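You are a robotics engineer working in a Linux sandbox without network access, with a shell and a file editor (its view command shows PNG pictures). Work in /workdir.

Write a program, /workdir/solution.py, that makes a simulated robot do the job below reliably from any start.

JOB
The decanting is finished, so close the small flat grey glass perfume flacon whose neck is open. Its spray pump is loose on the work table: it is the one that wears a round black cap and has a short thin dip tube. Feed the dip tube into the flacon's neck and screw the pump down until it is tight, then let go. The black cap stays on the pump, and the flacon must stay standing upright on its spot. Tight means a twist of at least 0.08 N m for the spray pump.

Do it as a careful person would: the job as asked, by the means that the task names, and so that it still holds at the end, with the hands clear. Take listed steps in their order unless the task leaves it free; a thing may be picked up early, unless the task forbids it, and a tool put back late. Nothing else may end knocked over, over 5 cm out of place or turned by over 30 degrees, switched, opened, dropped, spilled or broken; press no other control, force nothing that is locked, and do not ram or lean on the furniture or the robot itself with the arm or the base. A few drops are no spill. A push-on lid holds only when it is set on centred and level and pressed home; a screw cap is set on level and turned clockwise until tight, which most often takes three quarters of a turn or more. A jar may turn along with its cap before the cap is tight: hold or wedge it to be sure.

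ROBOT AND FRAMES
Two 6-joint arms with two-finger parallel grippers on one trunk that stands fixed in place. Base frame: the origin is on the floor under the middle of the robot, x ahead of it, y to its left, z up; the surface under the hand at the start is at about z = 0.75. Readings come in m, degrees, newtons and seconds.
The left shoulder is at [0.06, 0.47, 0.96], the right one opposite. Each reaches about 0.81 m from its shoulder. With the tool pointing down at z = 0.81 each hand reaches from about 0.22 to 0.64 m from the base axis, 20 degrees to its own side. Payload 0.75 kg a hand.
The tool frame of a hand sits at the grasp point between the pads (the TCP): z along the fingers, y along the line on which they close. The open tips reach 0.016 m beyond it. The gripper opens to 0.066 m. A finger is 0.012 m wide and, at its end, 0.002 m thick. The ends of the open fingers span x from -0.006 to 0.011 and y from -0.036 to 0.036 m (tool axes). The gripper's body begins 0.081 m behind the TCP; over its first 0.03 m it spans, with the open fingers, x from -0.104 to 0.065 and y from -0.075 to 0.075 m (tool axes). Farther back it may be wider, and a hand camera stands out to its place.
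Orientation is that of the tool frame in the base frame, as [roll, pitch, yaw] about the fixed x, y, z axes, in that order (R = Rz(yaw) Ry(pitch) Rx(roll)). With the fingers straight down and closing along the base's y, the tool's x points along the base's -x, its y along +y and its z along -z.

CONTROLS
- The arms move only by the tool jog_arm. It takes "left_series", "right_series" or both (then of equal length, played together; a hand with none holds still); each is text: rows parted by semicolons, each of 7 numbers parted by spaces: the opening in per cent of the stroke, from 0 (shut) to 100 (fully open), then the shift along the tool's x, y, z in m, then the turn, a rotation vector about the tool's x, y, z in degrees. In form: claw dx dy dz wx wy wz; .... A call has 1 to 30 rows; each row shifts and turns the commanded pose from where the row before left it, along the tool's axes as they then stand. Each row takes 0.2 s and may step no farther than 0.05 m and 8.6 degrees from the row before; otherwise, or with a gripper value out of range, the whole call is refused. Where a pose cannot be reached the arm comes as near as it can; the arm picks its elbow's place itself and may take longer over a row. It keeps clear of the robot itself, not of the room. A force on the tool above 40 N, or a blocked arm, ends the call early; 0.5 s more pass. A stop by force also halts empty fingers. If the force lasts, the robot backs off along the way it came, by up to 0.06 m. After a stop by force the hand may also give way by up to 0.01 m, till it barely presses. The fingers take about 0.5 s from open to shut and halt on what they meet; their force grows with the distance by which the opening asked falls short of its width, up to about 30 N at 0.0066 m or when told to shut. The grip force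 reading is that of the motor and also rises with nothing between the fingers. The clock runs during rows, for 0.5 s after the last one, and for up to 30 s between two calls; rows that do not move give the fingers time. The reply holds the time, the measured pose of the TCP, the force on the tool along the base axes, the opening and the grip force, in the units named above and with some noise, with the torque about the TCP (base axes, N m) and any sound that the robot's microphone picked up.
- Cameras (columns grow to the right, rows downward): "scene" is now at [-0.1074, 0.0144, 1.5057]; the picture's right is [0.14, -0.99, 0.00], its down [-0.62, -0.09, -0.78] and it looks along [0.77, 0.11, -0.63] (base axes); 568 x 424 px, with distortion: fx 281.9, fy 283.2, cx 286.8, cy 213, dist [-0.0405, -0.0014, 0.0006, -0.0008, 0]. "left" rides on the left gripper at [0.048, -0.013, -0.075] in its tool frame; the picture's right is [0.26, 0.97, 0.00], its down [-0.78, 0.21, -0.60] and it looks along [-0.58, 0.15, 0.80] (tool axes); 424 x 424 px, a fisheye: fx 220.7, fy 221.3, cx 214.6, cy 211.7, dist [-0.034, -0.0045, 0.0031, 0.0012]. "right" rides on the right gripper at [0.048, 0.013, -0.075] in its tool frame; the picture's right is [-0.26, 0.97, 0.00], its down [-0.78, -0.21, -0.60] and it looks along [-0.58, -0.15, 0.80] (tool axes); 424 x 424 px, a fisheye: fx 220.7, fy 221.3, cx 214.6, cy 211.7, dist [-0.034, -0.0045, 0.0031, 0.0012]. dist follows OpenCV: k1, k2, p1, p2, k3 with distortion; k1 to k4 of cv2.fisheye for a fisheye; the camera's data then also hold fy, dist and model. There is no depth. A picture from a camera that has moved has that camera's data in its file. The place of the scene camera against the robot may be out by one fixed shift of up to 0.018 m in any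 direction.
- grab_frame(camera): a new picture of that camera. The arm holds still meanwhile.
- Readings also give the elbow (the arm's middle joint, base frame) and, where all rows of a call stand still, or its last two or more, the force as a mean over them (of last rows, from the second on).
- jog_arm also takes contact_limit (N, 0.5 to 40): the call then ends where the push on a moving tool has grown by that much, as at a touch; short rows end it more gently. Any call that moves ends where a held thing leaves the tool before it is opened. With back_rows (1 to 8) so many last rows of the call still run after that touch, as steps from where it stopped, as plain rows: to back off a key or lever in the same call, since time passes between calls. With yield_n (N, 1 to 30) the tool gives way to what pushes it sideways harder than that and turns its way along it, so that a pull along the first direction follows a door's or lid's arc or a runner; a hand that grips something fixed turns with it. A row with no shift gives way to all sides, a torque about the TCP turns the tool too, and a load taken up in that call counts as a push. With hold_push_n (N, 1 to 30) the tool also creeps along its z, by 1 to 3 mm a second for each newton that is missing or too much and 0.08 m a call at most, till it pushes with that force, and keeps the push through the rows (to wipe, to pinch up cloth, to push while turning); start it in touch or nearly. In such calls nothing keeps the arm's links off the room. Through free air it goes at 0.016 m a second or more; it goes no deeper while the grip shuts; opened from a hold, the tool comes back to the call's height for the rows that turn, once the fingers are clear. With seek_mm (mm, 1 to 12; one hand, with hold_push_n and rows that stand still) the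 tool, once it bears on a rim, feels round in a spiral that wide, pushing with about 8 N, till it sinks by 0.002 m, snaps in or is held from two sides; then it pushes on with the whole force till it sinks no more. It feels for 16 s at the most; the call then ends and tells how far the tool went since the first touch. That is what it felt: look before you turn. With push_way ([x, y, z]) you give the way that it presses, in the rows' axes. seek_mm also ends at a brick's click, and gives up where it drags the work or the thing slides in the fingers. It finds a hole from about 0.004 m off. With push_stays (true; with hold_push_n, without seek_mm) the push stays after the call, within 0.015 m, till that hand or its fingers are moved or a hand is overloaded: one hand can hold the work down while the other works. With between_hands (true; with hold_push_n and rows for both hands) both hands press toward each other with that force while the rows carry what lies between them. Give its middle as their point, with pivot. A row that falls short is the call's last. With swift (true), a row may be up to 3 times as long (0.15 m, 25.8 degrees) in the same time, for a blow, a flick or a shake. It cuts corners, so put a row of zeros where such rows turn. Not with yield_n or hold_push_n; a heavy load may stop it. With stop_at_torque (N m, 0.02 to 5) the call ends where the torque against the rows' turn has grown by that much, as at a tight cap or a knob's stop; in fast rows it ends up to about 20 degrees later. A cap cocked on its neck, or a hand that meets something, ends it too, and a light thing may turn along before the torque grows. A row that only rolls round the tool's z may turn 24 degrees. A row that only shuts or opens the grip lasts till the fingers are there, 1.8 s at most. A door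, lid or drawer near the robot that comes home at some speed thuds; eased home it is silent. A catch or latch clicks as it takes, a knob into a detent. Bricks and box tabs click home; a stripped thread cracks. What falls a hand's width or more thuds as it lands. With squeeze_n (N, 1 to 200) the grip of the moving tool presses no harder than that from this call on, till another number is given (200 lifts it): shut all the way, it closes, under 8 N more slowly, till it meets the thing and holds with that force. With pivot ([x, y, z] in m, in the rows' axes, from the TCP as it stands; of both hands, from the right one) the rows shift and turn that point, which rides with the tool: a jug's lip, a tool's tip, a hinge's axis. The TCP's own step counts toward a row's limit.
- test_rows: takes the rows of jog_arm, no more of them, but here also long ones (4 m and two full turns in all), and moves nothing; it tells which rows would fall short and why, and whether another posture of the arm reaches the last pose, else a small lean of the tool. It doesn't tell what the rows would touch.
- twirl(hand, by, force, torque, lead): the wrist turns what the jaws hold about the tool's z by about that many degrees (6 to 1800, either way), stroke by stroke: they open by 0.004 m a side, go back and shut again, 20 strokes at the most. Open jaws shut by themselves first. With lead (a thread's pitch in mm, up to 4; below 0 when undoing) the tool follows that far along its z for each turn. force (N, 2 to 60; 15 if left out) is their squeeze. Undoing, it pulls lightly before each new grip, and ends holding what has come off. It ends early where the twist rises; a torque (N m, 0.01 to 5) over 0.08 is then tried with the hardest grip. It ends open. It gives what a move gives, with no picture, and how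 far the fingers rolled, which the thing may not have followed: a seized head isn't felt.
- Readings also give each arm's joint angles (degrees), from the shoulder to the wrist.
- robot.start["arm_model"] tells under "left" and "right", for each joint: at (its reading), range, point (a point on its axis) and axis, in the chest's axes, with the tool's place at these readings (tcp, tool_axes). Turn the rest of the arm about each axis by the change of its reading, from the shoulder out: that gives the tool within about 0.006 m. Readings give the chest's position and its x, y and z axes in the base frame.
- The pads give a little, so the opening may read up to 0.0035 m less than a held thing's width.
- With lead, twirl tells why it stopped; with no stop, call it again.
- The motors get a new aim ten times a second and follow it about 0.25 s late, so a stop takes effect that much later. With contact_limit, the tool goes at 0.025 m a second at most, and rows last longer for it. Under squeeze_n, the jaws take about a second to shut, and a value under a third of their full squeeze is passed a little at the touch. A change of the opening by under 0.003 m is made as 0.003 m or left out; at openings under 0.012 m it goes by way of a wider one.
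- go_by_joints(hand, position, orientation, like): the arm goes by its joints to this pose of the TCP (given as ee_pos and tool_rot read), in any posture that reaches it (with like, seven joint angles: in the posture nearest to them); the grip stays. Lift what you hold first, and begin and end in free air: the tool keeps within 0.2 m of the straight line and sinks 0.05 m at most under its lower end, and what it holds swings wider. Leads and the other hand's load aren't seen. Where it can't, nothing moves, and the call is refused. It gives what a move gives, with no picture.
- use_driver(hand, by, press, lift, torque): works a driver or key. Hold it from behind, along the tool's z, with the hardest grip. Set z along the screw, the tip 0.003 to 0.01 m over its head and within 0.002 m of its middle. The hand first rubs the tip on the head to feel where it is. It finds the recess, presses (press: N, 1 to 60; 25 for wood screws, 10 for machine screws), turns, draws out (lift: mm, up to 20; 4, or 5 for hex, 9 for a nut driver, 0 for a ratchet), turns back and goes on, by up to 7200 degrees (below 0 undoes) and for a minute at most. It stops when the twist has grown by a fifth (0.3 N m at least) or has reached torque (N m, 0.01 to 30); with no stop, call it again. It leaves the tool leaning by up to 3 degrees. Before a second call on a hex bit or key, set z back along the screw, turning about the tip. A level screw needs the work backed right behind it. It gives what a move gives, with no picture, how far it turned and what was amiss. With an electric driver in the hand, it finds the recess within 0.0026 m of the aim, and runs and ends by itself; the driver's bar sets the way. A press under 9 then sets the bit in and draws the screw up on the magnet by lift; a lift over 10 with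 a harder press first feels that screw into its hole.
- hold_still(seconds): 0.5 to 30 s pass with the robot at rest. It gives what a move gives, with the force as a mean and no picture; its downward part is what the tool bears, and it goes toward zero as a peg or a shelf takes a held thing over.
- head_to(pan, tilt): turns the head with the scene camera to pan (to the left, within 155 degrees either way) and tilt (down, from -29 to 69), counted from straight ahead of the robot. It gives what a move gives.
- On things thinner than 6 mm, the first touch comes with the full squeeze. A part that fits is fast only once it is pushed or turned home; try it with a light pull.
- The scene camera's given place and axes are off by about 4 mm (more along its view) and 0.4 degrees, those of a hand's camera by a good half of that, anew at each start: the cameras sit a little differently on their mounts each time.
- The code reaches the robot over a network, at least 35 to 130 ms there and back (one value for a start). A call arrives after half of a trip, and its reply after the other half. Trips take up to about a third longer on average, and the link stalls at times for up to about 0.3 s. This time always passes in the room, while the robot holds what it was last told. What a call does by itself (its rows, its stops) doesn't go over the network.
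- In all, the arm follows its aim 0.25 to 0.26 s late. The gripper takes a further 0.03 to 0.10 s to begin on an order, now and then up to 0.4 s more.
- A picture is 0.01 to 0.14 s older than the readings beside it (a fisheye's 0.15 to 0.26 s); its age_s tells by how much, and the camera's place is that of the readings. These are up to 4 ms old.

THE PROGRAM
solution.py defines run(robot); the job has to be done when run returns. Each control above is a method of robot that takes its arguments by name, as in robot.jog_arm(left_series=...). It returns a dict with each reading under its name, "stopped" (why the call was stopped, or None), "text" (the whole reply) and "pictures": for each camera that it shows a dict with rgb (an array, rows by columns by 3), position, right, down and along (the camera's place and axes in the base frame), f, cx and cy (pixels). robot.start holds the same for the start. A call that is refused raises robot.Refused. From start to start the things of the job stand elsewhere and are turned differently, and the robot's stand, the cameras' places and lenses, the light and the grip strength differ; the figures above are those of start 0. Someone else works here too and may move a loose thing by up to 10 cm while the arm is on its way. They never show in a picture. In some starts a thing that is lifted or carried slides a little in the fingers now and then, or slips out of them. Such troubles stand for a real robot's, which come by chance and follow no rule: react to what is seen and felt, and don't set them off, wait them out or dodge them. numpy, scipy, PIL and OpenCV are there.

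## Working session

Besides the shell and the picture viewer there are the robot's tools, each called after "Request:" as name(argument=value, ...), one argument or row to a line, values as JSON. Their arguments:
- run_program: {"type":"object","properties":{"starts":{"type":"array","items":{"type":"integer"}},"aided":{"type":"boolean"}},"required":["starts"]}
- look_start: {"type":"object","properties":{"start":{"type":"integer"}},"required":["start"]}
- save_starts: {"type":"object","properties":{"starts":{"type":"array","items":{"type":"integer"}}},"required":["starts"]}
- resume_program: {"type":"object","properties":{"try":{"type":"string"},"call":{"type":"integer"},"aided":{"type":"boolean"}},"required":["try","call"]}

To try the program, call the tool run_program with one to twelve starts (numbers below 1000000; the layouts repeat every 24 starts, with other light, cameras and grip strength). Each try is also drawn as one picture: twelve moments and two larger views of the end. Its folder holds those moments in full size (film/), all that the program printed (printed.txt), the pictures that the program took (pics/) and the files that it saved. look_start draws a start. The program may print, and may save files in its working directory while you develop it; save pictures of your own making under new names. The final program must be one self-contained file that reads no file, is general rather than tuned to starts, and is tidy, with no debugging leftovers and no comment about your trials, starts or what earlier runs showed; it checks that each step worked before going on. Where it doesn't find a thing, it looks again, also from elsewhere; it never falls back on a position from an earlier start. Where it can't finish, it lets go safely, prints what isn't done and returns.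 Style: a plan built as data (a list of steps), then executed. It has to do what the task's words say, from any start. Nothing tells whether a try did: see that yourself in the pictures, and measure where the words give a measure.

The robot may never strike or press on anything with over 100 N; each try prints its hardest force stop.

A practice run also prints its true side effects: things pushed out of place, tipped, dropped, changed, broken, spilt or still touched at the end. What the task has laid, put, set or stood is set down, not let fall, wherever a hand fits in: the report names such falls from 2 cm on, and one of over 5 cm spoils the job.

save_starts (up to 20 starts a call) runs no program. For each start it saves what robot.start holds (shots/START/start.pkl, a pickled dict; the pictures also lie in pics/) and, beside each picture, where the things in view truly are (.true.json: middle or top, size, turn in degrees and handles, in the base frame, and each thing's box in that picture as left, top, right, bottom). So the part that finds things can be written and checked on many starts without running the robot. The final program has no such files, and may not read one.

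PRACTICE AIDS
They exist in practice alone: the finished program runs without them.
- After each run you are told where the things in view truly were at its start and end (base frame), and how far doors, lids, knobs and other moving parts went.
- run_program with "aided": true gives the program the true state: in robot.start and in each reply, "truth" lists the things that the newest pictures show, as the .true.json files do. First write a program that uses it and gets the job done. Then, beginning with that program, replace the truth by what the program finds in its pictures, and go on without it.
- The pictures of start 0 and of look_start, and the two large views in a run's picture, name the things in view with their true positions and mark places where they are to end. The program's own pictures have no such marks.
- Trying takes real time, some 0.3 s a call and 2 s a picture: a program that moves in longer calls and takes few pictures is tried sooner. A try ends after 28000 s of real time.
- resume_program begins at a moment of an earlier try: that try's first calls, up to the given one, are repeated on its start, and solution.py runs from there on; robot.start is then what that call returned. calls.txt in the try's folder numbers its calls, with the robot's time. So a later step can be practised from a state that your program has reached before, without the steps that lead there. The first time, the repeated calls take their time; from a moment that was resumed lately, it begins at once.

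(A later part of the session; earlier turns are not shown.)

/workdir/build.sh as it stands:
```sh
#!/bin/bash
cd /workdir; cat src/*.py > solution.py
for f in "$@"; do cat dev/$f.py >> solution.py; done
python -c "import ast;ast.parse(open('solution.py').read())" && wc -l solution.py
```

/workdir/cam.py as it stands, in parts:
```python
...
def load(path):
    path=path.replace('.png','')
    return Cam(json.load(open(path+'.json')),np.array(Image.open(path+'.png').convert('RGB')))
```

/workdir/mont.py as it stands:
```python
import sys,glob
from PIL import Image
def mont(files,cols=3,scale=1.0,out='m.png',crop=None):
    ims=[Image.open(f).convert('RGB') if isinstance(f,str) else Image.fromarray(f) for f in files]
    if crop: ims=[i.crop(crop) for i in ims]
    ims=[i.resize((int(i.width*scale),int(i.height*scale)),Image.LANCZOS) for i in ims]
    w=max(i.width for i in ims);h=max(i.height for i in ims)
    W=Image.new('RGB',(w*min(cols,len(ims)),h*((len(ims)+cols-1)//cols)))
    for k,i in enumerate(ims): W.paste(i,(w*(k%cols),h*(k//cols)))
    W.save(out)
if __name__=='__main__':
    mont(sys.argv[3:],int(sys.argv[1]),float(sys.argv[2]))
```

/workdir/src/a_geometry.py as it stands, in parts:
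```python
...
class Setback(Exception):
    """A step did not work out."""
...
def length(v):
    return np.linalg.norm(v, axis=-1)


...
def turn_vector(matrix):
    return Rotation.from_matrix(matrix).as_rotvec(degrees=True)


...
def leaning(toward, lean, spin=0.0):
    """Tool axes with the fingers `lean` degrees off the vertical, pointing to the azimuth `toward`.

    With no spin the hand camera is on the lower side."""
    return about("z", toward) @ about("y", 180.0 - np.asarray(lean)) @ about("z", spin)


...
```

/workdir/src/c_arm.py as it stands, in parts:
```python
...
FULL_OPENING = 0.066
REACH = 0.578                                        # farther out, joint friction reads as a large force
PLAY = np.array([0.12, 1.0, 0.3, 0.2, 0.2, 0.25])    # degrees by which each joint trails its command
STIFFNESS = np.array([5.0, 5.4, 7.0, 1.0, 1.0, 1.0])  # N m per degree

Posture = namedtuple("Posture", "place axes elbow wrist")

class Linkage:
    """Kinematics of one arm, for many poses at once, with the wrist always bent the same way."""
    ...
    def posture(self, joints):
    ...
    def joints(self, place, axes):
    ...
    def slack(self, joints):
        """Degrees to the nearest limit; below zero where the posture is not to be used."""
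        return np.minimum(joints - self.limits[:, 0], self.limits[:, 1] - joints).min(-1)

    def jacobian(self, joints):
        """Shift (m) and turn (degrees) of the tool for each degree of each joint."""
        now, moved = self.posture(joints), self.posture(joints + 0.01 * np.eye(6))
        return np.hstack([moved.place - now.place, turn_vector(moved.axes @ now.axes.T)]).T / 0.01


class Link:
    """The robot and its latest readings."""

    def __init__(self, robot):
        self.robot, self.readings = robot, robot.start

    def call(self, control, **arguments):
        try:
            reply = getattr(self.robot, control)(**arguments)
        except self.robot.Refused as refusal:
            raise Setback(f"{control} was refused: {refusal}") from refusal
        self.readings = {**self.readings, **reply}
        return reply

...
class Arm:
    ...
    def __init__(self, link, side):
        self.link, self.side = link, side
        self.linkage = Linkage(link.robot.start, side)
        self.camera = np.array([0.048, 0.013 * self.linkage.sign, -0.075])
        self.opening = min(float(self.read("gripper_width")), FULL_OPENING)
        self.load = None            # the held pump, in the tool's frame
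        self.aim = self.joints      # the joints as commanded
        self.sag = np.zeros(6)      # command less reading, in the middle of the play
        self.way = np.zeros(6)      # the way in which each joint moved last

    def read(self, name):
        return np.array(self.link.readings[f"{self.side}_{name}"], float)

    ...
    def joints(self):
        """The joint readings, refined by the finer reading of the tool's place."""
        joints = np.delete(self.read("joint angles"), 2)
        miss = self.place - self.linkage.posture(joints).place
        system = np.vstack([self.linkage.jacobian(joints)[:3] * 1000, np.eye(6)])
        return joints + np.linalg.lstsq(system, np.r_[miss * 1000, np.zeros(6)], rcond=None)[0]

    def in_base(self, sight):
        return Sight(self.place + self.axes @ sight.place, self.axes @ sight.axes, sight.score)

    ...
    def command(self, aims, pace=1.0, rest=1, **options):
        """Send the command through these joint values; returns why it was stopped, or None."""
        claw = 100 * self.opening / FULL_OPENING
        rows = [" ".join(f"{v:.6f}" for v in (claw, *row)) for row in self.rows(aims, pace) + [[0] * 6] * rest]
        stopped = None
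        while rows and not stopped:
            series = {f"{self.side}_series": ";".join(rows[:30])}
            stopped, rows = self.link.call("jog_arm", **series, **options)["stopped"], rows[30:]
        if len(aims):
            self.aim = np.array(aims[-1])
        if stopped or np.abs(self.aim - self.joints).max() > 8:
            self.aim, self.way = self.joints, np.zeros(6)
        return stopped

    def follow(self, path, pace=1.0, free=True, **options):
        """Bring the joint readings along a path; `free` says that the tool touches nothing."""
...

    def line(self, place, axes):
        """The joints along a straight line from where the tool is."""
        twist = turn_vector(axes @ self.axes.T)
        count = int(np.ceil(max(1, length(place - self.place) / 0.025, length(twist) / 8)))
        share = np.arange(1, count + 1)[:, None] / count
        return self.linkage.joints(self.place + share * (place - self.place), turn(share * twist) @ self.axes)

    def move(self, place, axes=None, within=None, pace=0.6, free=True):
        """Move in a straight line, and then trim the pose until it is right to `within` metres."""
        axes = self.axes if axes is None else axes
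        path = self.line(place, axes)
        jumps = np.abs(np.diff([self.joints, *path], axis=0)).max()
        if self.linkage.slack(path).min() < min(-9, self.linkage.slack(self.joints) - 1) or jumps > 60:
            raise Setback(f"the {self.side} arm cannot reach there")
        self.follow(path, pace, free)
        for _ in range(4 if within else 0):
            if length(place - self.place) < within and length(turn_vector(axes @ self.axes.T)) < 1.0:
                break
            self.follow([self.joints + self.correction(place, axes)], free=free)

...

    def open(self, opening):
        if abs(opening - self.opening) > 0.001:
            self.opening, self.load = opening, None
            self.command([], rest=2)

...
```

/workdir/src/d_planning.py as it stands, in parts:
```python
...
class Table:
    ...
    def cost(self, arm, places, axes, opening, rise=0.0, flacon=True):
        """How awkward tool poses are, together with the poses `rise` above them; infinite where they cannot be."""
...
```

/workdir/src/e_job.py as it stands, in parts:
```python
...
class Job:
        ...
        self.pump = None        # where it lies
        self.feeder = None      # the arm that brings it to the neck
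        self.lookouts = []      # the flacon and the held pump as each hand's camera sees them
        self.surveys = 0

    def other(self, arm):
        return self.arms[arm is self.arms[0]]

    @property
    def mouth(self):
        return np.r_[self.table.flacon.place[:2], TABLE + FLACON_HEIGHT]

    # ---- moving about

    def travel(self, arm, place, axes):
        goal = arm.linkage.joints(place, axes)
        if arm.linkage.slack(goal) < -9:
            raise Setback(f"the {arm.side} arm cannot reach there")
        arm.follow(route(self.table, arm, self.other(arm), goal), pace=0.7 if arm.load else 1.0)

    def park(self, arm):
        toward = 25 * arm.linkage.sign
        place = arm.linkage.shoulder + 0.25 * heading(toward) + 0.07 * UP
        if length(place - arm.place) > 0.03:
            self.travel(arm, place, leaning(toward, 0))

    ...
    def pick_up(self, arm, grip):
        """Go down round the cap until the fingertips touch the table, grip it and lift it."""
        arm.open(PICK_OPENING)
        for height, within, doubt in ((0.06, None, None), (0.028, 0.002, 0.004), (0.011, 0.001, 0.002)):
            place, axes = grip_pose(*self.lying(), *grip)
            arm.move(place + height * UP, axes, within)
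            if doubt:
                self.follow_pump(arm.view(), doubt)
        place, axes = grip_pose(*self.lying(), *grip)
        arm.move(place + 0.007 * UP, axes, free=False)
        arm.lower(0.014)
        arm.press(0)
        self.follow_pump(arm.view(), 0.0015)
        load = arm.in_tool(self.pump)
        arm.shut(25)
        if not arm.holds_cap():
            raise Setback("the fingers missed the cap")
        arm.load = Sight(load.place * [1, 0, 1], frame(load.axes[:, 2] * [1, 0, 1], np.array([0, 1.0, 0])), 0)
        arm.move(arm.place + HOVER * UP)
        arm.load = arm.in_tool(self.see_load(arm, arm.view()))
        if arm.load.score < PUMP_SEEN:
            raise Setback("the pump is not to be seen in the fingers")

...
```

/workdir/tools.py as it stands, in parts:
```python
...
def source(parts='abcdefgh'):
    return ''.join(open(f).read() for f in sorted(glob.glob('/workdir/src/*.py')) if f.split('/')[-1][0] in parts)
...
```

```bash
cd /workdir && cat > dev/exp_joint.py <<'EOF'

import pickle
def run(robot):
    job = Job(robot); rec = []; rng = np.random.default_rng(1)
    for arm in job.arms:
        job.park(job.other(arm)); n = 0
        while n < 14:
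            place = np.array([rng.uniform(0.27, 0.5), -arm.linkage.sign * rng.uniform(-0.12, 0.3), rng.uniform(0.9, 0.93)])
            axes = leaning(rng.uniform(0, 360), rng.uniform(0, 55), rng.choice([0, 180]))
            if not job.table.cost(arm, place[None], axes[None], 0.066)[0] < 3: continue
            try: job.travel(arm, place, axes)
            except Setback: continue
            n += 1; sign = rng.choice([-1, 1], 6); size = np.array([1.5, 4, 2.5, 2.5, 2.5, 2.5]); sign[1] = -1
            for s, m, tag in ((1, 1, 'big'), (1, 0.15, 'small'), (-1, 1.1, 'big'), (-1, 0.15, 'small')):
                q = arm.joints
                arm.command([arm.aim + s * m * sign * size], pace=0.6)
                rec.append(dict(tag=tag, side=arm.side, way=s * sign, q0=q, aim=arm.aim.copy(), q=arm.joints, P=tuple(arm.linkage.posture(arm.joints)), S=arm.linkage.shoulder, F=arm.read("ft_force"), T=arm.read("ft_torque"), J=arm.linkage.jacobian(arm.joints)))
    pickle.dump(rec, open('rec.pkl', 'wb'))
EOF
./build.sh exp_joint
```

```text
1137 solution.py
```

Request:
run_program(
  starts=[26,33],
  aided=true,
)

```text
start 26: the program ran to its end; ended at 253 s after 146 calls; force stops 0; side effects: none; picture: runs/024_start26/film.png
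truly, at the start (base frame, m): small perfume flacon middle [0.291, -0.074, 0.776], turned -40.0 degrees; toner cap middle [0.601, -0.264, 0.918], turned 178.0 degrees; toner bottle middle [0.601, -0.264, 0.835], turned 178.0 degrees; flacon cap middle [0.579, -0.179, 0.764], turned 93.0 degrees; sample cap middle [0.633, -0.239, 0.815], turned 90.0 degrees; round flacon cap middle [0.474, 0.02, 0.76], turned -114.0 degrees; flacon cap middle [0.583, -0.071, 0.764], turned 84.0 degrees; white-capped sample tube middle [0.633, -0.239, 0.781], turned 90.0 degrees; green perfume flacon middle [0.631, -0.176, 0.764], turned 93.0 degrees; dropper cap middle [0.647, 0.0, 0.806], turned 125.0 degrees; black perfume flacon middle [0.636, -0.077, 0.764], turned 84.0 degrees; test tube middle [0.596, 0.067, 0.832], turned 90.0 degrees; test tube middle [0.598, 0.092, 0.832], turned 90.0 degrees; lettered box lid middle [0.472, -0.504, 0.778], turned 91.0 degrees; dropper bottle middle [0.647, 0.0, 0.785], turned 125.0 degrees; dropper cap middle [0.666, 0.035, 0.804], turned 120.0 degrees
truly, at the end (base frame, m): small perfume flacon middle [0.291, -0.074, 0.776], turned -40.0 degrees; spray pump middle [0.451, 0.031, 0.76], turned -114.0 degrees; round flacon cap middle [0.474, 0.02, 0.76], turned -114.0 degrees; flacon cap middle [0.583, -0.071, 0.764], turned 84.0 degrees; flacon cap middle [0.579, -0.179, 0.764], turned 93.0 degrees; toner cap middle [0.601, -0.264, 0.918], turned 178.0 degrees; toner bottle middle [0.601, -0.264, 0.835], turned 178.0 degrees; test tube middle [0.596, 0.067, 0.832], turned 90.0 degrees; dropper cap middle [0.647, 0.0, 0.806], turned 125.0 degrees; green perfume flacon middle [0.631, -0.176, 0.764], turned 93.0 degrees; black perfume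 flacon middle [0.636, -0.077, 0.764], turned 84.0 degrees; test tube middle [0.598, 0.092, 0.832], turned 90.0 degrees; dropper bottle middle [0.647, 0.0, 0.785], turned 125.0 degrees; large storage basket middle [0.476, 0.484, 0.83], turned 89.0 degrees; test tube middle [0.6, 0.117, 0.832], turned 90.0 degrees; dropper cap middle [0.666, 0.035, 0.804], turned 120.0 degrees

start 33: the program ran to its end; ended at 255 s after 146 calls; force stops 0; side effects: none; picture: runs/024_start33/film.png
truly, at the start (base frame, m): small perfume flacon middle [0.336, -0.07, 0.776], turned -104.0 degrees; toner cap middle [0.601, -0.264, 0.918], turned 178.0 degrees; toner bottle middle [0.601, -0.264, 0.835], turned 178.0 degrees; sample cap middle [0.633, -0.239, 0.815], turned 90.0 degrees; flacon cap middle [0.579, -0.179, 0.764], turned 93.0 degrees; spray pump middle [0.451, 0.03, 0.76], turned -114.0 degrees; green perfume flacon middle [0.631, -0.176, 0.764], turned 93.0 degrees; round flacon cap middle [0.474, 0.02, 0.76], turned -114.0 degrees; lettered box lid middle [0.472, -0.504, 0.778], turned 91.0 degrees; flacon cap middle [0.583, -0.071, 0.764], turned 84.0 degrees; test tube middle [0.6, 0.117, 0.832], turned 90.0 degrees; test tube middle [0.598, 0.092, 0.832], turned 90.0 degrees; test tube middle [0.602, 0.142, 0.832], turned 90.0 degrees; test tube middle [0.596, 0.067, 0.832], turned 90.0 degrees; test tube middle [0.603, 0.167, 0.832], turned 90.0 degrees; flat gift box middle [0.472, -0.504, 0.77], turned 91.0 degrees
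truly, at the end (base frame, m): small perfume flacon middle [0.336, -0.07, 0.776], turned -104.0 degrees; spray pump middle [0.451, 0.03, 0.76], turned -114.0 degrees; round flacon cap middle [0.474, 0.02, 0.76], turned -114.0 degrees; toner cap middle [0.601, -0.264, 0.918], turned 178.0 degrees; flacon cap middle [0.583, -0.071, 0.764], turned 84.0 degrees; flacon cap middle [0.579, -0.179, 0.764], turned 93.0 degrees; toner bottle middle [0.601, -0.264, 0.835], turned 178.0 degrees; test tube middle [0.596, 0.067, 0.832], turned 90.0 degrees; dropper cap middle [0.646, -0.001, 0.806], turned 125.0 degrees; black perfume flacon middle [0.636, -0.077, 0.764], turned 84.0 degrees; green perfume flacon middle [0.631, -0.176, 0.764], turned 93.0 degrees; test tube middle [0.598, 0.092, 0.832], turned 90.0 degrees; large storage basket middle [0.476, 0.482, 0.83], turned 89.0 degrees; sample cap middle [0.45, 0.52, 0.818], turned 90.0 degrees; dropper bottle middle [0.646, -0.001, 0.785], turned 125.0 degrees; test tube middle [0.6, 0.117, 0.832], turned 90.0 degrees
```

```bash
cd /workdir && cat > t_j.py <<'EOF'
import pickle,numpy as np,sys,glob
np.set_printoptions(precision=2,suppress=True,linewidth=190)
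for f in sorted(glob.glob('runs/024*/rec.pkl')):
  R=pickle.load(open(f,'rb'))
  for side in ('left','right'):
    S=[r for r in R if r['side']==side]; print(f,side)
    for j in range(6):
        out=''
        for w in (1,-1):
            A=[r for r in S if r['way'][j]==w]; L=np.array([r['aim'][j]-r['q'][j] for r in A]); sm=np.array([r['tag']=='small' for r in A])
            X=[]
            for r in A:
                p,ax,el,wr=r['P']; h=(wr-r['S'])*[1,1,0]; h/=np.linalg.norm(h); com=wr+ax[:,2]*0.07
                lever={1:((com-r['S'])@h+0.6*(el-r['S'])@h),2:(com-el)@h,4:np.cross(ax[:,2],[0,0,-1])@r['J'][3:,4],3:np.cross(ax[:,2],[0,0,-1])@r['J'][3:,3]}.get(j,0)
                X.append([1,lever])
            X=np.array(X); c=np.linalg.lstsq(X,L,rcond=None)[0]
            out+=' | w%+d big %.2f small %.2f sd %.2f fit %s res %.2f'%(w,L[~sm].mean(),L[sm].mean(),L.std(),c,(L-X@c).std())
        print('  j',j,out)
R=pickle.load(open('runs/024_start26/rec.pkl','rb'))
for i in range(0,56,4):
    print(R[i]['q'].round(0),*[ (r['aim']-r['q'])[[1,2]] for r in R[i:i+4]],R[i]['way'][2])
EOF
python t_j.py
```

```text
runs/024_start26/rec.pkl left
  j 0  | w+1 big 0.27 small 0.27 sd 0.15 fit [0.27 0.  ] res 0.15 | w-1 big -0.11 small -0.10 sd 0.13 fit [-0.1  0. ] res 0.13
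  j 1  | w+1 big 0.44 small 0.32 sd 0.33 fit [ 1.47 -1.91] res 0.23 | w-1 big -1.80 small -1.77 sd 0.39 fit [-0.43 -2.43] res 0.25
  j 2  | w+1 big 0.63 small 0.62 sd 0.33 fit [ 1.73 -4.01] res 0.32 | w-1 big -0.33 small -0.26 sd 0.61 fit [ 0.28 -2.07] res 0.61
  j 3  | w+1 big 0.05 small -0.04 sd 0.28 fit [0.02 0.28] res 0.27 | w-1 big -0.36 small -0.40 sd 0.30 fit [-0.37  0.38] res 0.28
  j 4  | w+1 big 0.12 small 0.07 sd 0.25 fit [0.12 0.17] res 0.25 | w-1 big -0.24 small -0.28 sd 0.43 fit [-0.24  0.26] res 0.43
  j 5  | w+1 big 0.36 small 0.36 sd 0.31 fit [0.36 0.  ] res 0.31 | w-1 big -0.13 small 0.09 sd 0.27 fit [-0.02  0.  ] res 0.27
runs/024_start26/rec.pkl right
  j 0  | w+1 big 0.16 small 0.14 sd 0.15 fit [0.15 0.  ] res 0.15 | w-1 big -0.06 small -0.08 sd 0.15 fit [-0.07  0.  ] res 0.15
  j 1  | w+1 big 0.65 small 0.64 sd 0.22 fit [ 0.95 -0.51] res 0.22 | w-1 big -1.82 small -1.86 sd 0.42 fit [ 0.31 -3.63] res 0.29
  j 2  | w+1 big 0.33 small 0.36 sd 0.34 fit [-1.18  5.32] res 0.32 | w-1 big -0.30 small -0.22 sd 0.41 fit [-1.77  5.13] res 0.39
  j 3  | w+1 big 0.21 small 0.27 sd 0.30 fit [0.25 0.2 ] res 0.29 | w-1 big -0.09 small -0.13 sd 0.35 fit [-0.12  0.4 ] res 0.31
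  j 4  | w+1 big 0.20 small 0.10 sd 0.29 fit [ 0.15 -0.37] res 0.27 | w-1 big -0.31 small -0.32 sd 0.24 fit [-0.3  -0.26] res 0.24
  j 5  | w+1 big 0.38 small 0.22 sd 0.34 fit [0.3 0. ] res 0.34 | w-1 big -0.06 small -0.05 sd 0.33 fit [-0.05  0.  ] res 0.33
runs/024_start33/rec.pkl left
  j 0  | w+1 big 0.29 small 0.30 sd 0.13 fit [0.3 0. ] res 0.13 | w-1 big 0.03 small -0.03 sd 0.12 fit [-0.  0.] res 0.12
  j 1  | w+1 big 0.68 small 0.68 sd 0.16 fit [ 1.11 -0.75] res 0.13 | w-1 big -1.53 small -1.56 sd 0.38 fit [-0.01 -2.76] res 0.14
  j 2  | w+1 big 0.36 small 0.31 sd 0.20 fit [ 0.67 -1.19] res 0.20 | w-1 big -0.45 small -0.39 sd 0.21 fit [-0.38 -0.15] res 0.21
  j 3  | w+1 big -0.01 small -0.10 sd 0.34 fit [-0.02  0.64] res 0.31 | w-1 big -0.36 small -0.36 sd 0.33 fit [-0.35  0.74] res 0.28
  j 4  | w+1 big 0.17 small 0.24 sd 0.28 fit [ 0.18 -0.2 ] res 0.27 | w-1 big -0.09 small -0.18 sd 0.15 fit [-0.14 -0.02] res 0.15
  j 5  | w+1 big 0.51 small 0.45 sd 0.25 fit [0.48 0.  ] res 0.25 | w-1 big 0.03 small -0.03 sd 0.28 fit [0. 0.] res 0.28
runs/024_start33/rec.pkl right
  j 0  | w+1 big 0.12 small 0.09 sd 0.11 fit [0.11 0.  ] res 0.11 | w-1 big -0.22 small -0.23 sd 0.11 fit [-0.23  0.  ] res 0.11
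  j 1  | w+1 big 0.51 small 0.41 sd 0.22 fit [ 1.34 -1.46] res 0.18 | w-1 big -1.74 small -1.74 sd 0.27 fit [-0.05 -2.86] res 0.12
  j 2  | w+1 big 0.54 small 0.61 sd 0.15 fit [-0.04  2.13] res 0.15 | w-1 big -0.32 small -0.22 sd 0.26 fit [-0.18 -0.32] res 0.26
  j 3  | w+1 big 0.46 small 0.50 sd 0.27 fit [0.48 0.29] res 0.25 | w-1 big 0.11 small 0.16 sd 0.25 fit [0.13 0.2 ] res 0.24
  j 4  | w+1 big -0.03 small -0.12 sd 0.21 fit [-0.08 -0.27] res 0.20 | w-1 big -0.47 small -0.51 sd 0.25 fit [-0.48 -0.22] res 0.25
  j 5  | w+1 big 0.02 small 0.00 sd 0.20 fit [0.01 0.  ] res 0.20 | w-1 big -0.17 small -0.27 sd 0.23 fit [-0.22  0.  ] res 0.23
[  31.   -2.  123.   -8.   38. -160.] [-1.33  0.51] [-1.04  0.24] [ 0.53 -0.26] [ 0.66 -0.4 ] 1
[ 53.  30.  79.  -8. 112.  -8.] [-1.63 -0.24] [-1.78 -0.08] [0.21 1.06] [0.22 1.16] -1
[ 55.  41.  58.  11.  72. -38.] [-1.95  0.57] [-2.29  0.83] [ 0.48 -0.29] [ 0.43 -0.18] 1
[  61.   34.   68.  -24.   55. -115.] [-2.06 -0.67] [-2.16 -0.51] [0.32 0.76] [0.32 0.48] -1
[  22.   27.   86.   17.   92. -152.] [-2.01  0.67] [-2.05  0.67] [ 0.59 -0.56] [ 0.49 -0.54] 1
[28. 26. 90. 24. 97. 33.] [-1.86  0.7 ] [-1.86  0.56] [ 0.6  -0.41] [ 0.29 -0.14] 1
[ 30.  23.  81.   2.  70. -50.] [-1.92 -0.35] [-1.93 -0.3 ] [0.56 0.26] [0.48 0.53] -1
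[  32.   10.  103.    4.   67. -113.] [-1.78 -0.19] [-1.61 -0.38] [0.66 0.58] [0.52 0.64] -1
[ 35.  29.  74.  12.  69. 125.] [-1.89 -0.65] [-1.72 -0.98] [ 0.32 -0.15] [ 0.49 -0.1 ] -1
[ 76.  48.  49. -30. 101. -67.] [-2.25  0.86] [-2.16  0.54] [-0.12  0.82] [-0.45  1.33] 1
[ 34.  -5. 123.  -5.  64. -48.] [-1.2   0.57] [-0.93  0.17] [ 0.62 -0.46] [ 0.69 -0.39] 1
[  32.   46.   46.    3.  103. -167.] [-1.52 -1.51] [-1.37 -1.49] [0.45 0.61] [-0.25  1.02] -1
[ 40.   2. 122.  60.  31. -84.] [-1.42  0.72] [-1.36  0.68] [ 0.95 -0.39] [ 0.94 -0.72] 1
[  41.   46.   48.    5.   98. -139.] [-2.34  1.05] [-2.54  1.32] [0.06 0.5 ] [-0.28  1.06] 1
```

```bash
cd /workdir && cat > t_j.py <<'EOF'
import pickle,numpy as np,sys,glob
np.set_printoptions(precision=2,suppress=True,linewidth=190)
R=sum([pickle.load(open(f,'rb')) for f in sorted(glob.glob('runs/024*/rec.pkl'))],[])
for j in (1,2):
  for w in (1,-1):
    A=[r for r in R if r['way'][j]==w]; L=np.array([r['aim'][j]-r['q'][j] for r in A])
    for name,fn in (('wrist',lambda r:r['P'][3]),('mid',lambda r:0.6*r['P'][3]+0.4*r['P'][0]),('tcp',lambda r:r['P'][0])):
        X=np.array([[1,np.linalg.norm((fn(r)-r['S'])[:2])] for r in A]); c=np.linalg.lstsq(X,L,rcond=None)[0]; print(j,w,name,c,'res %.2f'%(L-X@c).std(),X[:,1].min().round(2),X[:,1].max().round(2))
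EOF
python t_j.py; cat dev/exp3.py dev/exp4.py; python - <<'EOF'
from tools import *
exec(source('abc'))
st=pickle.load(open('shots/0/start.pkl','rb')); L=Linkage(st,'left'); print(L.upper,L.fore,L.hand,L.crank,L.limits)
EOF
```

```text
1 1 wrist [ 1.35 -1.72] res 0.24 0.31 0.57
1 1 mid [ 1.34 -1.69] res 0.24 0.31 0.57
1 1 tcp [ 1.06 -1.07] res 0.26 0.3 0.64
1 -1 wrist [ 0.09 -3.91] res 0.25 0.29 0.56
1 -1 mid [ 0.24 -4.22] res 0.24 0.29 0.55
1 -1 tcp [-0.27 -3.07] res 0.29 0.28 0.62
2 1 wrist [0.22 0.53] res 0.30 0.29 0.56
2 1 mid [0.23 0.52] res 0.30 0.29 0.55
2 1 tcp [0.33 0.3 ] res 0.30 0.28 0.62
2 -1 wrist [-0.93  1.32] res 0.40 0.31 0.57
2 -1 mid [-0.91  1.27] res 0.40 0.31 0.57
2 -1 tcp [-0.7  0.8] res 0.40 0.3 0.64
def run(robot):
    st={'r':robot.start,'truth':robot.start.get('truth')}; L=Arm(robot,'left',st); A=Arm(robot,'right',st); H=L; H.claw=0
    def yaws():
        A.look(); a=truth(st,'small perfume flacon'); b=truth(st,'round flacon cap'); print('     flacon',a['centre'],a['yaw'],a['tilt'],'cap',b['centre'],b['yaw'])
    def push(F):
        p0=H.p; J=H.K.fk(H.q,True)[0]; tau=-J[2]; base=H.q+H.mid+PLAY*np.sign(tau); k=np.array([5,5.4,7,1,1,1.])
        base=np.where(np.abs(tau)>0.05,base,H.qc); t=base+tau*F/k; t[5]=H.qc[5]
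        H.command([t],still=1); print('push',F,H.get('ft_force'),((H.p-p0)*1000).round(1))
    def state():
        return '%.2f/%.2f'%((H.qc-H.q)[5],H.get('ft_torque')@H.R[:,2])
    def turn(d,rate,T):
        rows=['%.1f 0 0 0 0 0 %.3f'%(H.claw,rate)]*int(d/rate); q0=H.q
        r=st['r']=robot.jog_arm(left_series=';'.join(rows),stop_at_torque=T); q=H.q
        if r['stopped']: H.qc=q; H.side[:]=0
        else: H.qc[5]-=rate*int(d/rate)
        print('  turn rate',rate,'T',T,'went',(q0-q)[5].round(1),state(),'Fz',H.get('ft_force')[2],(r['stopped'] or '')[:18],r.get('sound',''))
    def relax(): H.command([np.r_[(H.q+H.mid)[:5],H.qc[5]]])
    def back():
        q=H.qc.copy(); q[5]=150; H.command([q],still=1)
    H.grip(0.034,still=2); q0=H.qc.copy()
    for rate in (24,):
        for T in (0.02,0.04,0.07): back(); turn(144,rate,T)
    for rate,d,T in ((24,144,0.12),(24,144,0.08),(24,144,0.05),(5,120,0.05),(5,120,0.025)):
        back(); H.grip(0,squeeze_n=200); push(24); turn(d,rate,T); yaws(); H.command([np.r_[q0[:5],H.qc[5]]]); H.grip(0.034,still=2)
def run(robot):
    st={'r':robot.start,'truth':robot.start['truth']}; L=Arm(robot,'left',st); A=Arm(robot,'right',st); log=[]
    def shot(H):
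        r=robot.grab_frame(camera=H.h); d=dict(r['pictures'][H.h]); log.append((H.h,H.q,H.qc.copy(),H.p,H.R,d,r['truth']))
    for H,O,sg in ((A,L,-1),(L,A,1)):
        O.swing([0.22,-sg*0.36,1.08],lean(sg*35,10))
        shot(H)
        for p,az,t in (([0.40,0,0.90],-50,5),([0.40,0,0.90],-50,30),([0.40,0,0.90],-50,55),([0.40,0,0.90],-10,55),([0.40,0,0.90],-10,30),([0.40,0,0.90],-90,30),([0.40,0,0.90],-90,55),
                       ([0.30,0.1,0.90],-50,55),([0.30,0.1,0.90],-50,10),([0.30,0.1,0.90],10,2),([0.30,0.1,0.90],-110,2),([0.45,-0.05,0.90],-50,25),([0.45,-0.05,0.88],-50,25),([0.45,-0.05,0.90],-50,25),([0.40,0,0.90],-50,5)):
            H.swing(np.array(p)*[1,sg,1],lean(az*sg,t)); shot(H)
        H.to(H.p+[-0.05,sg*0.1,0.12])
    pickle.dump(log,open('log.pkl','wb'))
0.3057915302947418 0.30004383013153263 0.1997146714690736 11.220155223846362 [[-171.      171.    ]
 [-100.       66.    ]
 [  46.0929  174.    ]
 [-171.      171.    ]
 [  12.      122.    ]
 [-171.      171.    ]]
```

```bash
cd /workdir && cat > dev/exp_joint.py <<'EOF'

import pickle
np.set_printoptions(precision=2, suppress=True, linewidth=170)
def run(robot):
    job = Job(robot); arm = job.arms[0]; job.park(job.arms[1]); f = open('debug.txt', 'w')
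    def note(tag):
        print(tag, 'lead', arm.aim - arm.joints, 'tcp', (arm.place - p0) * 1000, 'cmd', (arm.linkage.posture(arm.aim).place - c0) * 1000, 'F', arm.read('ft_force'), file=f)
    arm.follow([arm.linkage.joints(np.array([0.33, 0.05, 0.88]), leaning(-20, 55))]); p0 = arm.place; c0 = arm.linkage.posture(arm.aim).place
    note('go')
    for i in range(4): arm.command([]); note('rest')
    for i in range(2): arm.link.call('hold_still', seconds=0.5); note('hold')
    for i in range(6): arm.command([arm.aim + [0, 0, 0, 0, 0.01, 0]]); note('tiny')
    for i in range(10): arm.command([arm.aim + [0, 0, 0, 0, 0.15, 0]]); note('q4+')
    for i in range(10): arm.command([arm.aim - [0, 0, 0, 0, 0.15, 0]], rest=4); note('q4-')
    for i in range(10): arm.command(arm.aim + np.outer(np.arange(1, 6) / 5, [0, 0, 0, 0, 0.3, 0]), rest=1); note('slow')
    f.close()
EOF
./build.sh exp_joint
```

```text
1135 solution.py
```

Request:
run_program(
  starts=[26],
  aided=true,
)

```text
start 26: the program ran to its end; ended at 60 s after 44 calls; force stops 0; side effects: none; picture: runs/025_start26/film.png
truly, at the start (base frame, m): small perfume flacon middle [0.291, -0.074, 0.776], turned -40.0 degrees; toner cap middle [0.601, -0.264, 0.918], turned 178.0 degrees; toner bottle middle [0.601, -0.264, 0.835], turned 178.0 degrees; flacon cap middle [0.579, -0.179, 0.764], turned 93.0 degrees; sample cap middle [0.633, -0.239, 0.815], turned 90.0 degrees; round flacon cap middle [0.474, 0.02, 0.76], turned -114.0 degrees; flacon cap middle [0.583, -0.071, 0.764], turned 84.0 degrees; white-capped sample tube middle [0.633, -0.239, 0.781], turned 90.0 degrees; green perfume flacon middle [0.631, -0.176, 0.764], turned 93.0 degrees; dropper cap middle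 [0.647, 0.0, 0.806], turned 125.0 degrees; black perfume flacon middle [0.636, -0.077, 0.764], turned 84.0 degrees; test tube middle [0.596, 0.067, 0.832], turned 90.0 degrees; test tube middle [0.598, 0.092, 0.832], turned 90.0 degrees; lettered box lid middle [0.472, -0.504, 0.778], turned 91.0 degrees; dropper bottle middle [0.647, 0.0, 0.785], turned 125.0 degrees; dropper cap middle [0.666, 0.035, 0.804], turned 120.0 degrees
truly, at the end (base frame, m): small perfume flacon middle [0.291, -0.074, 0.776], turned -40.0 degrees; round flacon cap middle [0.474, 0.02, 0.76], turned -114.0 degrees; test tube middle [0.596, 0.067, 0.832], turned 90.0 degrees; test tube middle [0.598, 0.092, 0.832], turned 90.0 degrees; test tube middle [0.6, 0.117, 0.832], turned 90.0 degrees; test tube middle [0.602, 0.142, 0.832], turned 90.0 degrees; test tube middle [0.603, 0.167, 0.832], turned 90.0 degrees; test tube rack middle [0.613, 0.104, 0.786], turned 86.0 degrees; flacon cap middle [0.583, -0.071, 0.764], turned 84.0 degrees; dropper cap middle [0.647, 0.0, 0.806], turned 125.0 degrees; lettered box lid middle [0.472, -0.504, 0.778], turned 91.0 degrees; dropper bottle middle [0.647, 0.0, 0.785], turned 125.0 degrees; dropper cap middle [0.666, 0.035, 0.804], turned 120.0 degrees; dropper bottle middle [0.666, 0.035, 0.783], turned 120.0 degrees; toner cap middle [0.601, -0.264, 0.918], turned 178.0 degrees; flat gift box middle [0.472, -0.504, 0.77], turned 91.0 degrees
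```

```bash
cd /workdir && cat runs/025_start26/debug.txt
```

```text
go lead [ 0.18  0.62  0.72 -0.24 -0.29  0.28] tcp [0. 0. 0.] cmd [0. 0. 0.] F [ 0.6 -3.   5.8]
rest lead [ 0.17  0.6   0.72 -0.24 -0.28  0.28] tcp [-0.1  0.  -0.2] cmd [0. 0. 0.] F [-0.1 -1.8  5.7]
rest lead [ 0.17  0.58  0.7  -0.25 -0.28  0.28] tcp [-0.2  0.1 -0.5] cmd [0. 0. 0.] F [ 0.4 -2.4  5.4]
rest lead [ 0.16  0.6   0.65 -0.23 -0.27  0.28] tcp [-0.3  0.3 -0.6] cmd [0. 0. 0.] F [ 0.5 -1.4  5.7]
rest lead [ 0.14  0.57  0.63 -0.24 -0.29  0.28] tcp [-0.5  0.4 -0.9] cmd [0. 0. 0.] F [ 0.4 -1.8  5.3]
hold lead [ 0.15  0.53  0.61 -0.24 -0.22  0.28] tcp [-0.6  0.4 -1.4] cmd [0. 0. 0.] F [ 1.2 -0.1  5. ]
hold lead [ 0.14  0.51  0.59 -0.25 -0.21  0.28] tcp [-0.7  0.5 -1.7] cmd [0. 0. 0.] F [-0.7  0.6  4.2]
tiny lead [ 0.13  0.5   0.56 -0.13 -0.18  0.18] tcp [-0.8  0.4 -1.8] cmd [0.02 0.02 0.02] F [-0.5 -2.5  5.3]
tiny lead [ 0.12  0.5   0.5  -0.04 -0.18  0.18] tcp [-0.9  0.6 -2. ] cmd [0.04 0.05 0.03] F [ 1.5 -2.3  3.9]
tiny lead [ 0.12  0.48  0.5  -0.05 -0.16  0.08] tcp [-1.   0.6 -2.2] cmd [0.06 0.07 0.05] F [-0.9 -1.8  4.3]
tiny lead [ 0.12  0.48  0.45 -0.03 -0.14  0.08] tcp [-1.1  0.8 -2.5] cmd [0.08 0.09 0.06] F [-0.2 -1.9  4.7]
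tiny lead [ 0.1   0.45  0.44 -0.04 -0.15  0.08] tcp [-1.2  0.9 -2.7] cmd [0.1  0.12 0.08] F [-0.5 -1.6  3.9]
tiny lead [ 0.11  0.43  0.43 -0.04 -0.14  0.08] tcp [-1.2  1.  -3. ] cmd [0.12 0.14 0.09] F [-0.2 -0.6  4.8]
q4+ lead [ 0.1   0.42  0.41 -0.04  0.01  0.08] tcp [-1.3  1.1 -3.2] cmd [0.43 0.5  0.33] F [ 1.1 -3.1  2.5]
q4+ lead [ 0.11  0.45  0.3   0.05  0.14 -0.02] tcp [-1.3  1.6 -3.3] cmd [0.73 0.85 0.57] F [ 1.7 -1.   3.9]
q4+ lead [ 0.11  0.45  0.19  0.25  0.29 -0.12] tcp [-1.4  1.9 -3.6] cmd [1.03 1.2  0.8 ] F [ 0.8 -5.   2.9]
q4+ lead [ 0.08  0.42  0.2  -0.35 -0.03  0.28] tcp [-1.   3.8 -4. ] cmd [1.33 1.56 1.04] F [1.6 2.8 4. ]
q4+ lead [ 0.07  0.42  0.19 -0.35  0.12  0.28] tcp [-1.1  3.8 -4. ] cmd [1.64 1.91 1.28] F [-1.3  1.4  2.6]
q4+ lead [ 0.08  0.42  0.16  0.34 -0.04 -0.22] tcp [ 0.   3.7 -2.6] cmd [1.93 2.27 1.52] F [ 1.1 -0.9  5. ]
q4+ lead [ 0.06  0.38  0.17  0.35  0.03 -0.22] tcp [ 0.   3.8 -2.8] cmd [2.23 2.63 1.76] F [ 1.5 -1.5  4.4]
q4+ lead [ 0.05  0.36  0.13  0.46  0.17 -0.22] tcp [-0.1  3.8 -2.9] cmd [2.53 2.98 2.  ] F [0.4 0.1 3.7]
q4+ lead [ 0.06  0.37  0.09  0.25 -0.1  -0.22] tcp [ 0.6  5.4 -2.7] cmd [2.83 3.34 2.24] F [-0.3  5.7  2.5]
q4+ lead [ 0.06  0.36  0.12  0.16  0.06 -0.22] tcp [ 0.6  5.4 -2.8] cmd [3.12 3.7  2.48] F [-0.7  4.4  3.6]
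q4- lead [ 0.06  0.35  0.12  0.16 -0.09 -0.22] tcp [ 0.6  5.4 -2.9] cmd [2.83 3.34 2.24] F [-0.3  4.6  3.1]
q4- lead [ 0.06  0.34  0.12  0.16 -0.23 -0.22] tcp [ 0.6  5.4 -3. ] cmd [2.53 2.98 2.  ] F [0.2 3.3 2.4]
q4- lead [ 0.03  0.28  0.19  0.05 -0.09 -0.02] tcp [-0.2  4.4 -3.8] cmd [2.23 2.63 1.76] F [-0.2  4.3  2.7]
q4- lead [-0.01  0.27  0.18  0.05 -0.36 -0.02] tcp [-0.3  4.6 -3.7] cmd [1.93 2.27 1.52] F [0.6 3.1 2.7]
q4- lead [-0.04  0.26  0.19  0.05 -0.5  -0.02] tcp [-0.5  4.4 -3.8] cmd [1.64 1.91 1.28] F [-0.2  7.   3.8]
q4- lead [-0.03  0.22  0.21 -0.04 -0.23  0.28] tcp [-1.3  3.5 -4.8] cmd [1.33 1.56 1.04] F [-1.2  0.7  1.2]
q4- lead [-0.02  0.21  0.21 -0.14 -0.28  0.28] tcp [-1.5  3.5 -5.2] cmd [1.03 1.2  0.8 ] F [-1.9  3.5  1.5]
q4- lead [-0.03  0.21  0.21 -0.14 -0.43  0.28] tcp [-1.6  3.4 -5.2] cmd [0.73 0.85 0.57] F [-0.3  2.9  2.2]
q4- lead [-0.05  0.2   0.23 -0.14 -0.56  0.18] tcp [-1.7  3.2 -5.2] cmd [0.43 0.5  0.33] F [-2.   7.4  4.8]
q4- lead [-0.05  0.17  0.21  0.06 -0.24 -0.02] tcp [-2.6  1.9 -6. ] cmd [0.12 0.14 0.09] F [-1.8  1.3  3.5]
slow lead [0.04 0.17 0.17 0.05 0.05 0.28] tcp [-2.   2.6 -6.2] cmd [0.73 0.85 0.57] F [-0.2  1.6 -0.3]
slow lead [0.06 0.17 0.15 0.04 0.24 0.18] tcp [-1.7  3.1 -6.2] cmd [1.33 1.56 1.04] F [-0.3  0.   0.6]
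slow lead [ 0.06  0.09  0.22 -0.04 -0.11  0.28] tcp [-0.3  4.5 -5.6] cmd [1.93 2.27 1.52] F [-0.6  4.9  0.9]
slow lead [ 0.08  0.1   0.2  -0.05  0.18  0.28] tcp [-0.2  4.7 -5.6] cmd [2.53 2.98 2.  ] F [ 0.7 -3.8  0.6]
slow lead [ 0.2   0.14  0.18 -0.02  0.47  0.28] tcp [ 0.7  5.3 -5.3] cmd [3.12 3.7  2.48] F [-0.1 -2.5 -0.2]
slow lead [ 0.15  0.11  0.17 -0.13  0.09  0.18] tcp [ 1.6  7.  -4.7] cmd [3.71 4.41 2.97] F [0.6 2.9 1.4]
slow lead [ 0.16  0.11  0.15 -0.13  0.39  0.28] tcp [ 1.6  7.1 -4.8] cmd [4.29 5.13 3.46] F [ 1.3 -5.6 -0.6]
slow lead [ 0.17  0.18 -0.23 -0.25  0.34  0.28] tcp [ 1.6 10.2 -5.8] cmd [4.87 5.84 3.95] F [-1.7  6.1 -1.1]
slow lead [ 0.14  0.15 -0.18 -0.37  0.54  0.48] tcp [ 1.6 10.3 -5.8] cmd [5.44 6.56 4.45] F [ 0.8 -2.3 -0.7]
slow lead [ 0.17  0.11 -0.11 -0.45  0.27  0.48] tcp [ 3.  11.6 -5. ] cmd [6.01 7.28 4.95] F [-1.9  6.4  0.5]
```

```bash
cd /workdir && python - <<'EOF'
import re
p='src/c_arm.py'; s=open(p).read()
s=s.replace('''REACH = 0.578                                        # farther out, joint friction reads as a large force
PLAY = np.array([0.12, 1.0, 0.3, 0.2, 0.2, 0.25])    # degrees by which each joint trails its command
STIFFNESS = np.array([5.0, 5.4, 7.0, 1.0, 1.0, 1.0])  # N m per degree
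''','''REACH = 0.578                                           # farther out, joint friction reads as a large force
PLAY = np.array([0.16, 0.63, 0.4, 0.2, 0.2, 0.2])       # degrees by which friction holds each joint back
STIFFNESS = np.array([5.0, 5.4, 7.0, 1.0, 1.0, 1.0])    # N m per degree
SHOULDER = np.eye(6)[1]
''')
s=s.replace('''        return np.hstack([moved.place - now.place, turn_vector(moved.axes @ now.axes.T)]).T / 0.01
''','''        return np.hstack([moved.place - now.place, turn_vector(moved.axes @ now.axes.T)]).T / 0.01

    def band(self, joints):
        """The middle and the half width of the commands that leave these joints standing.

        The shoulder sags and sticks the more, the farther out it carries the wrist."""
        out = length((self.posture(joints).wrist - self.shoulder)[:2])
        return joints + SHOULDER * (0.72 - 2.8 * out), PLAY + SHOULDER * 1.1 * out

    def bearing(self, joints, force):
        """By how much the commands must lead for the tool to bear down with this force."""
        return -np.degrees(self.jacobian(joints)[2]) * force / STIFFNESS
''')
s=s.replace('''        self.aim = self.joints      # the joints as commanded
        self.sag = np.zeros(6)      # command less reading, in the middle of the play
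        self.way = np.zeros(6)      # the way in which each joint moved last
''','''        self.aim = self.joints      # the joints as commanded
''')
s=s.replace('''    def in_base(self, sight):''','''    @property
    def strain(self):
        """Where each command lies within the friction's band: at -1 or 1 the joint is about to move."""
        middle, play = self.linkage.band(self.joints)
        return (self.aim - middle) / play

    def in_base(self, sight):''')
a=s.index('        if stopped or np.abs(self.aim - self.joints).max() > 8:'); b=s.index('    def line(self')
s=s[:a]+'''        if stopped or np.abs(self.aim - self.joints).max() > 12:
            self.aim = self.joints
        return stopped

    def leads(self, path, force=0.0):
        """Commands that draw the joints along a path, against their friction and bearing down with a force."""
        last, aims = self.joints, []
        strain = self.strain if not force else np.sign(self.linkage.bearing(last, force))
        for joints in path:
            way, far = np.sign(joints - last), np.abs(joints - last)
            needed = np.where(far > 1, way, np.where(far > 0.03, way * np.maximum(way * strain, 0.85), strain))
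            reverses = np.abs(needed - strain).max() > 1 and far.max() > 0.6
            for corner in (last, joints) if reverses else (joints,):
                middle, play = self.linkage.band(corner)
                aims.append(middle + needed * play + self.linkage.bearing(corner, force))
            last, strain = joints, needed
        return aims

    def follow(self, path, pace=1.0):
        stopped = self.command(self.leads(path), pace)
        if stopped:
            raise Setback(f"the {self.side} arm was stopped: {stopped}")

'''+s[b:]
a=s.index('    def move(self'); b=s.index('    def open(self')
s=s[:a]+'''    def move(self, place, axes=None, within=None, pace=0.6):
        """Move in a straight line, and then trim the pose until it is right to `within` metres."""
        axes = self.axes if axes is None else axes
        path = self.line(place, axes)
        jumps = np.abs(np.diff([self.joints, *path], axis=0)).max()
        if self.linkage.slack(path).min() < min(-9, self.linkage.slack(self.joints) - 1) or jumps > 60:
            raise Setback(f"the {self.side} arm cannot reach there")
        self.follow(path, pace)
        for _ in range(4 if within else 0):
            if length(place - self.place) < within and length(turn_vector(axes @ self.axes.T)) < 1.2:
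                break
            self.trim(place, axes)

    def trim(self, place, axes):
        """A small step toward a pose that avoids reversing the stickiest joints."""
        joints, strain = self.joints, self.strain
        weights = np.repeat([1 / 0.0003, 1 / 0.5], 3)
        system = np.vstack([self.linkage.jacobian(joints) * weights[:, None], 0.7 * np.eye(6)])
        wanted = np.r_[np.r_[place - self.place, turn_vector(axes @ self.axes.T)] * weights, np.zeros(6)]
        options = []
        for used in ([0, 1, 2, 3, 4, 5], [0, 2, 3, 4, 5], [0, 3, 4, 5]):
            change = np.zeros(6)
            change[used] = np.linalg.lstsq(system[:, used], wanted, rcond=None)[0]
            reversing = (change * strain < -0.02) @ [0, 4, 1, 0, 0, 0]
            options.append((((system @ change - wanted) ** 2).sum() + reversing, change))
        self.follow([joints + min(options, key=lambda option: option[0])[1]])

    def lower(self, most, step=0.002, swing=False):
        """Go down in short steps until something bears the tool; returns whether it does.

        A swing is made by the shoulder alone, which is not straight but leaves the other joints at rest."""
        start, axes, stalls = self.place, self.axes, 0
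        while start[2] - self.place[2] < most - step / 2 and stalls < 2:
            height = self.place[2]
            if swing:
                self.follow([self.joints - SHOULDER * step / self.linkage.jacobian(self.joints)[2, 1]])
            else:
                self.trim(np.r_[start[:2], height - step], axes)
            stalls = stalls + 1 if height - self.place[2] < 0.35 * step and self.strain[1] > 1.1 else 0
        return stalls == 2

    def press(self, force):
        """Set the command so that the tool bears down with about this force; with none, the joints go slack."""
        self.command(self.leads([self.joints], force) if force else [self.linkage.band(self.joints)[0]])

'''+s[b:]
open(p,'w').write(s)
p='src/e_job.py'; s=open(p).read()
s=s.replace(', free=False','')
open(p,'w').write(s)
EOF
grep -n "free" src/*.py
```

```text
src/d_planning.py:55:        self.corner, self.free = grid[0, 0, :2], (inside - outside) * MAP_STEP
src/d_planning.py:60:        cells = np.clip((points[..., :2] - self.corner) / MAP_STEP, 0, np.array(self.free.shape) - 1).astype(int)
src/d_planning.py:61:        return self.free[cells[..., 0], cells[..., 1]]
```

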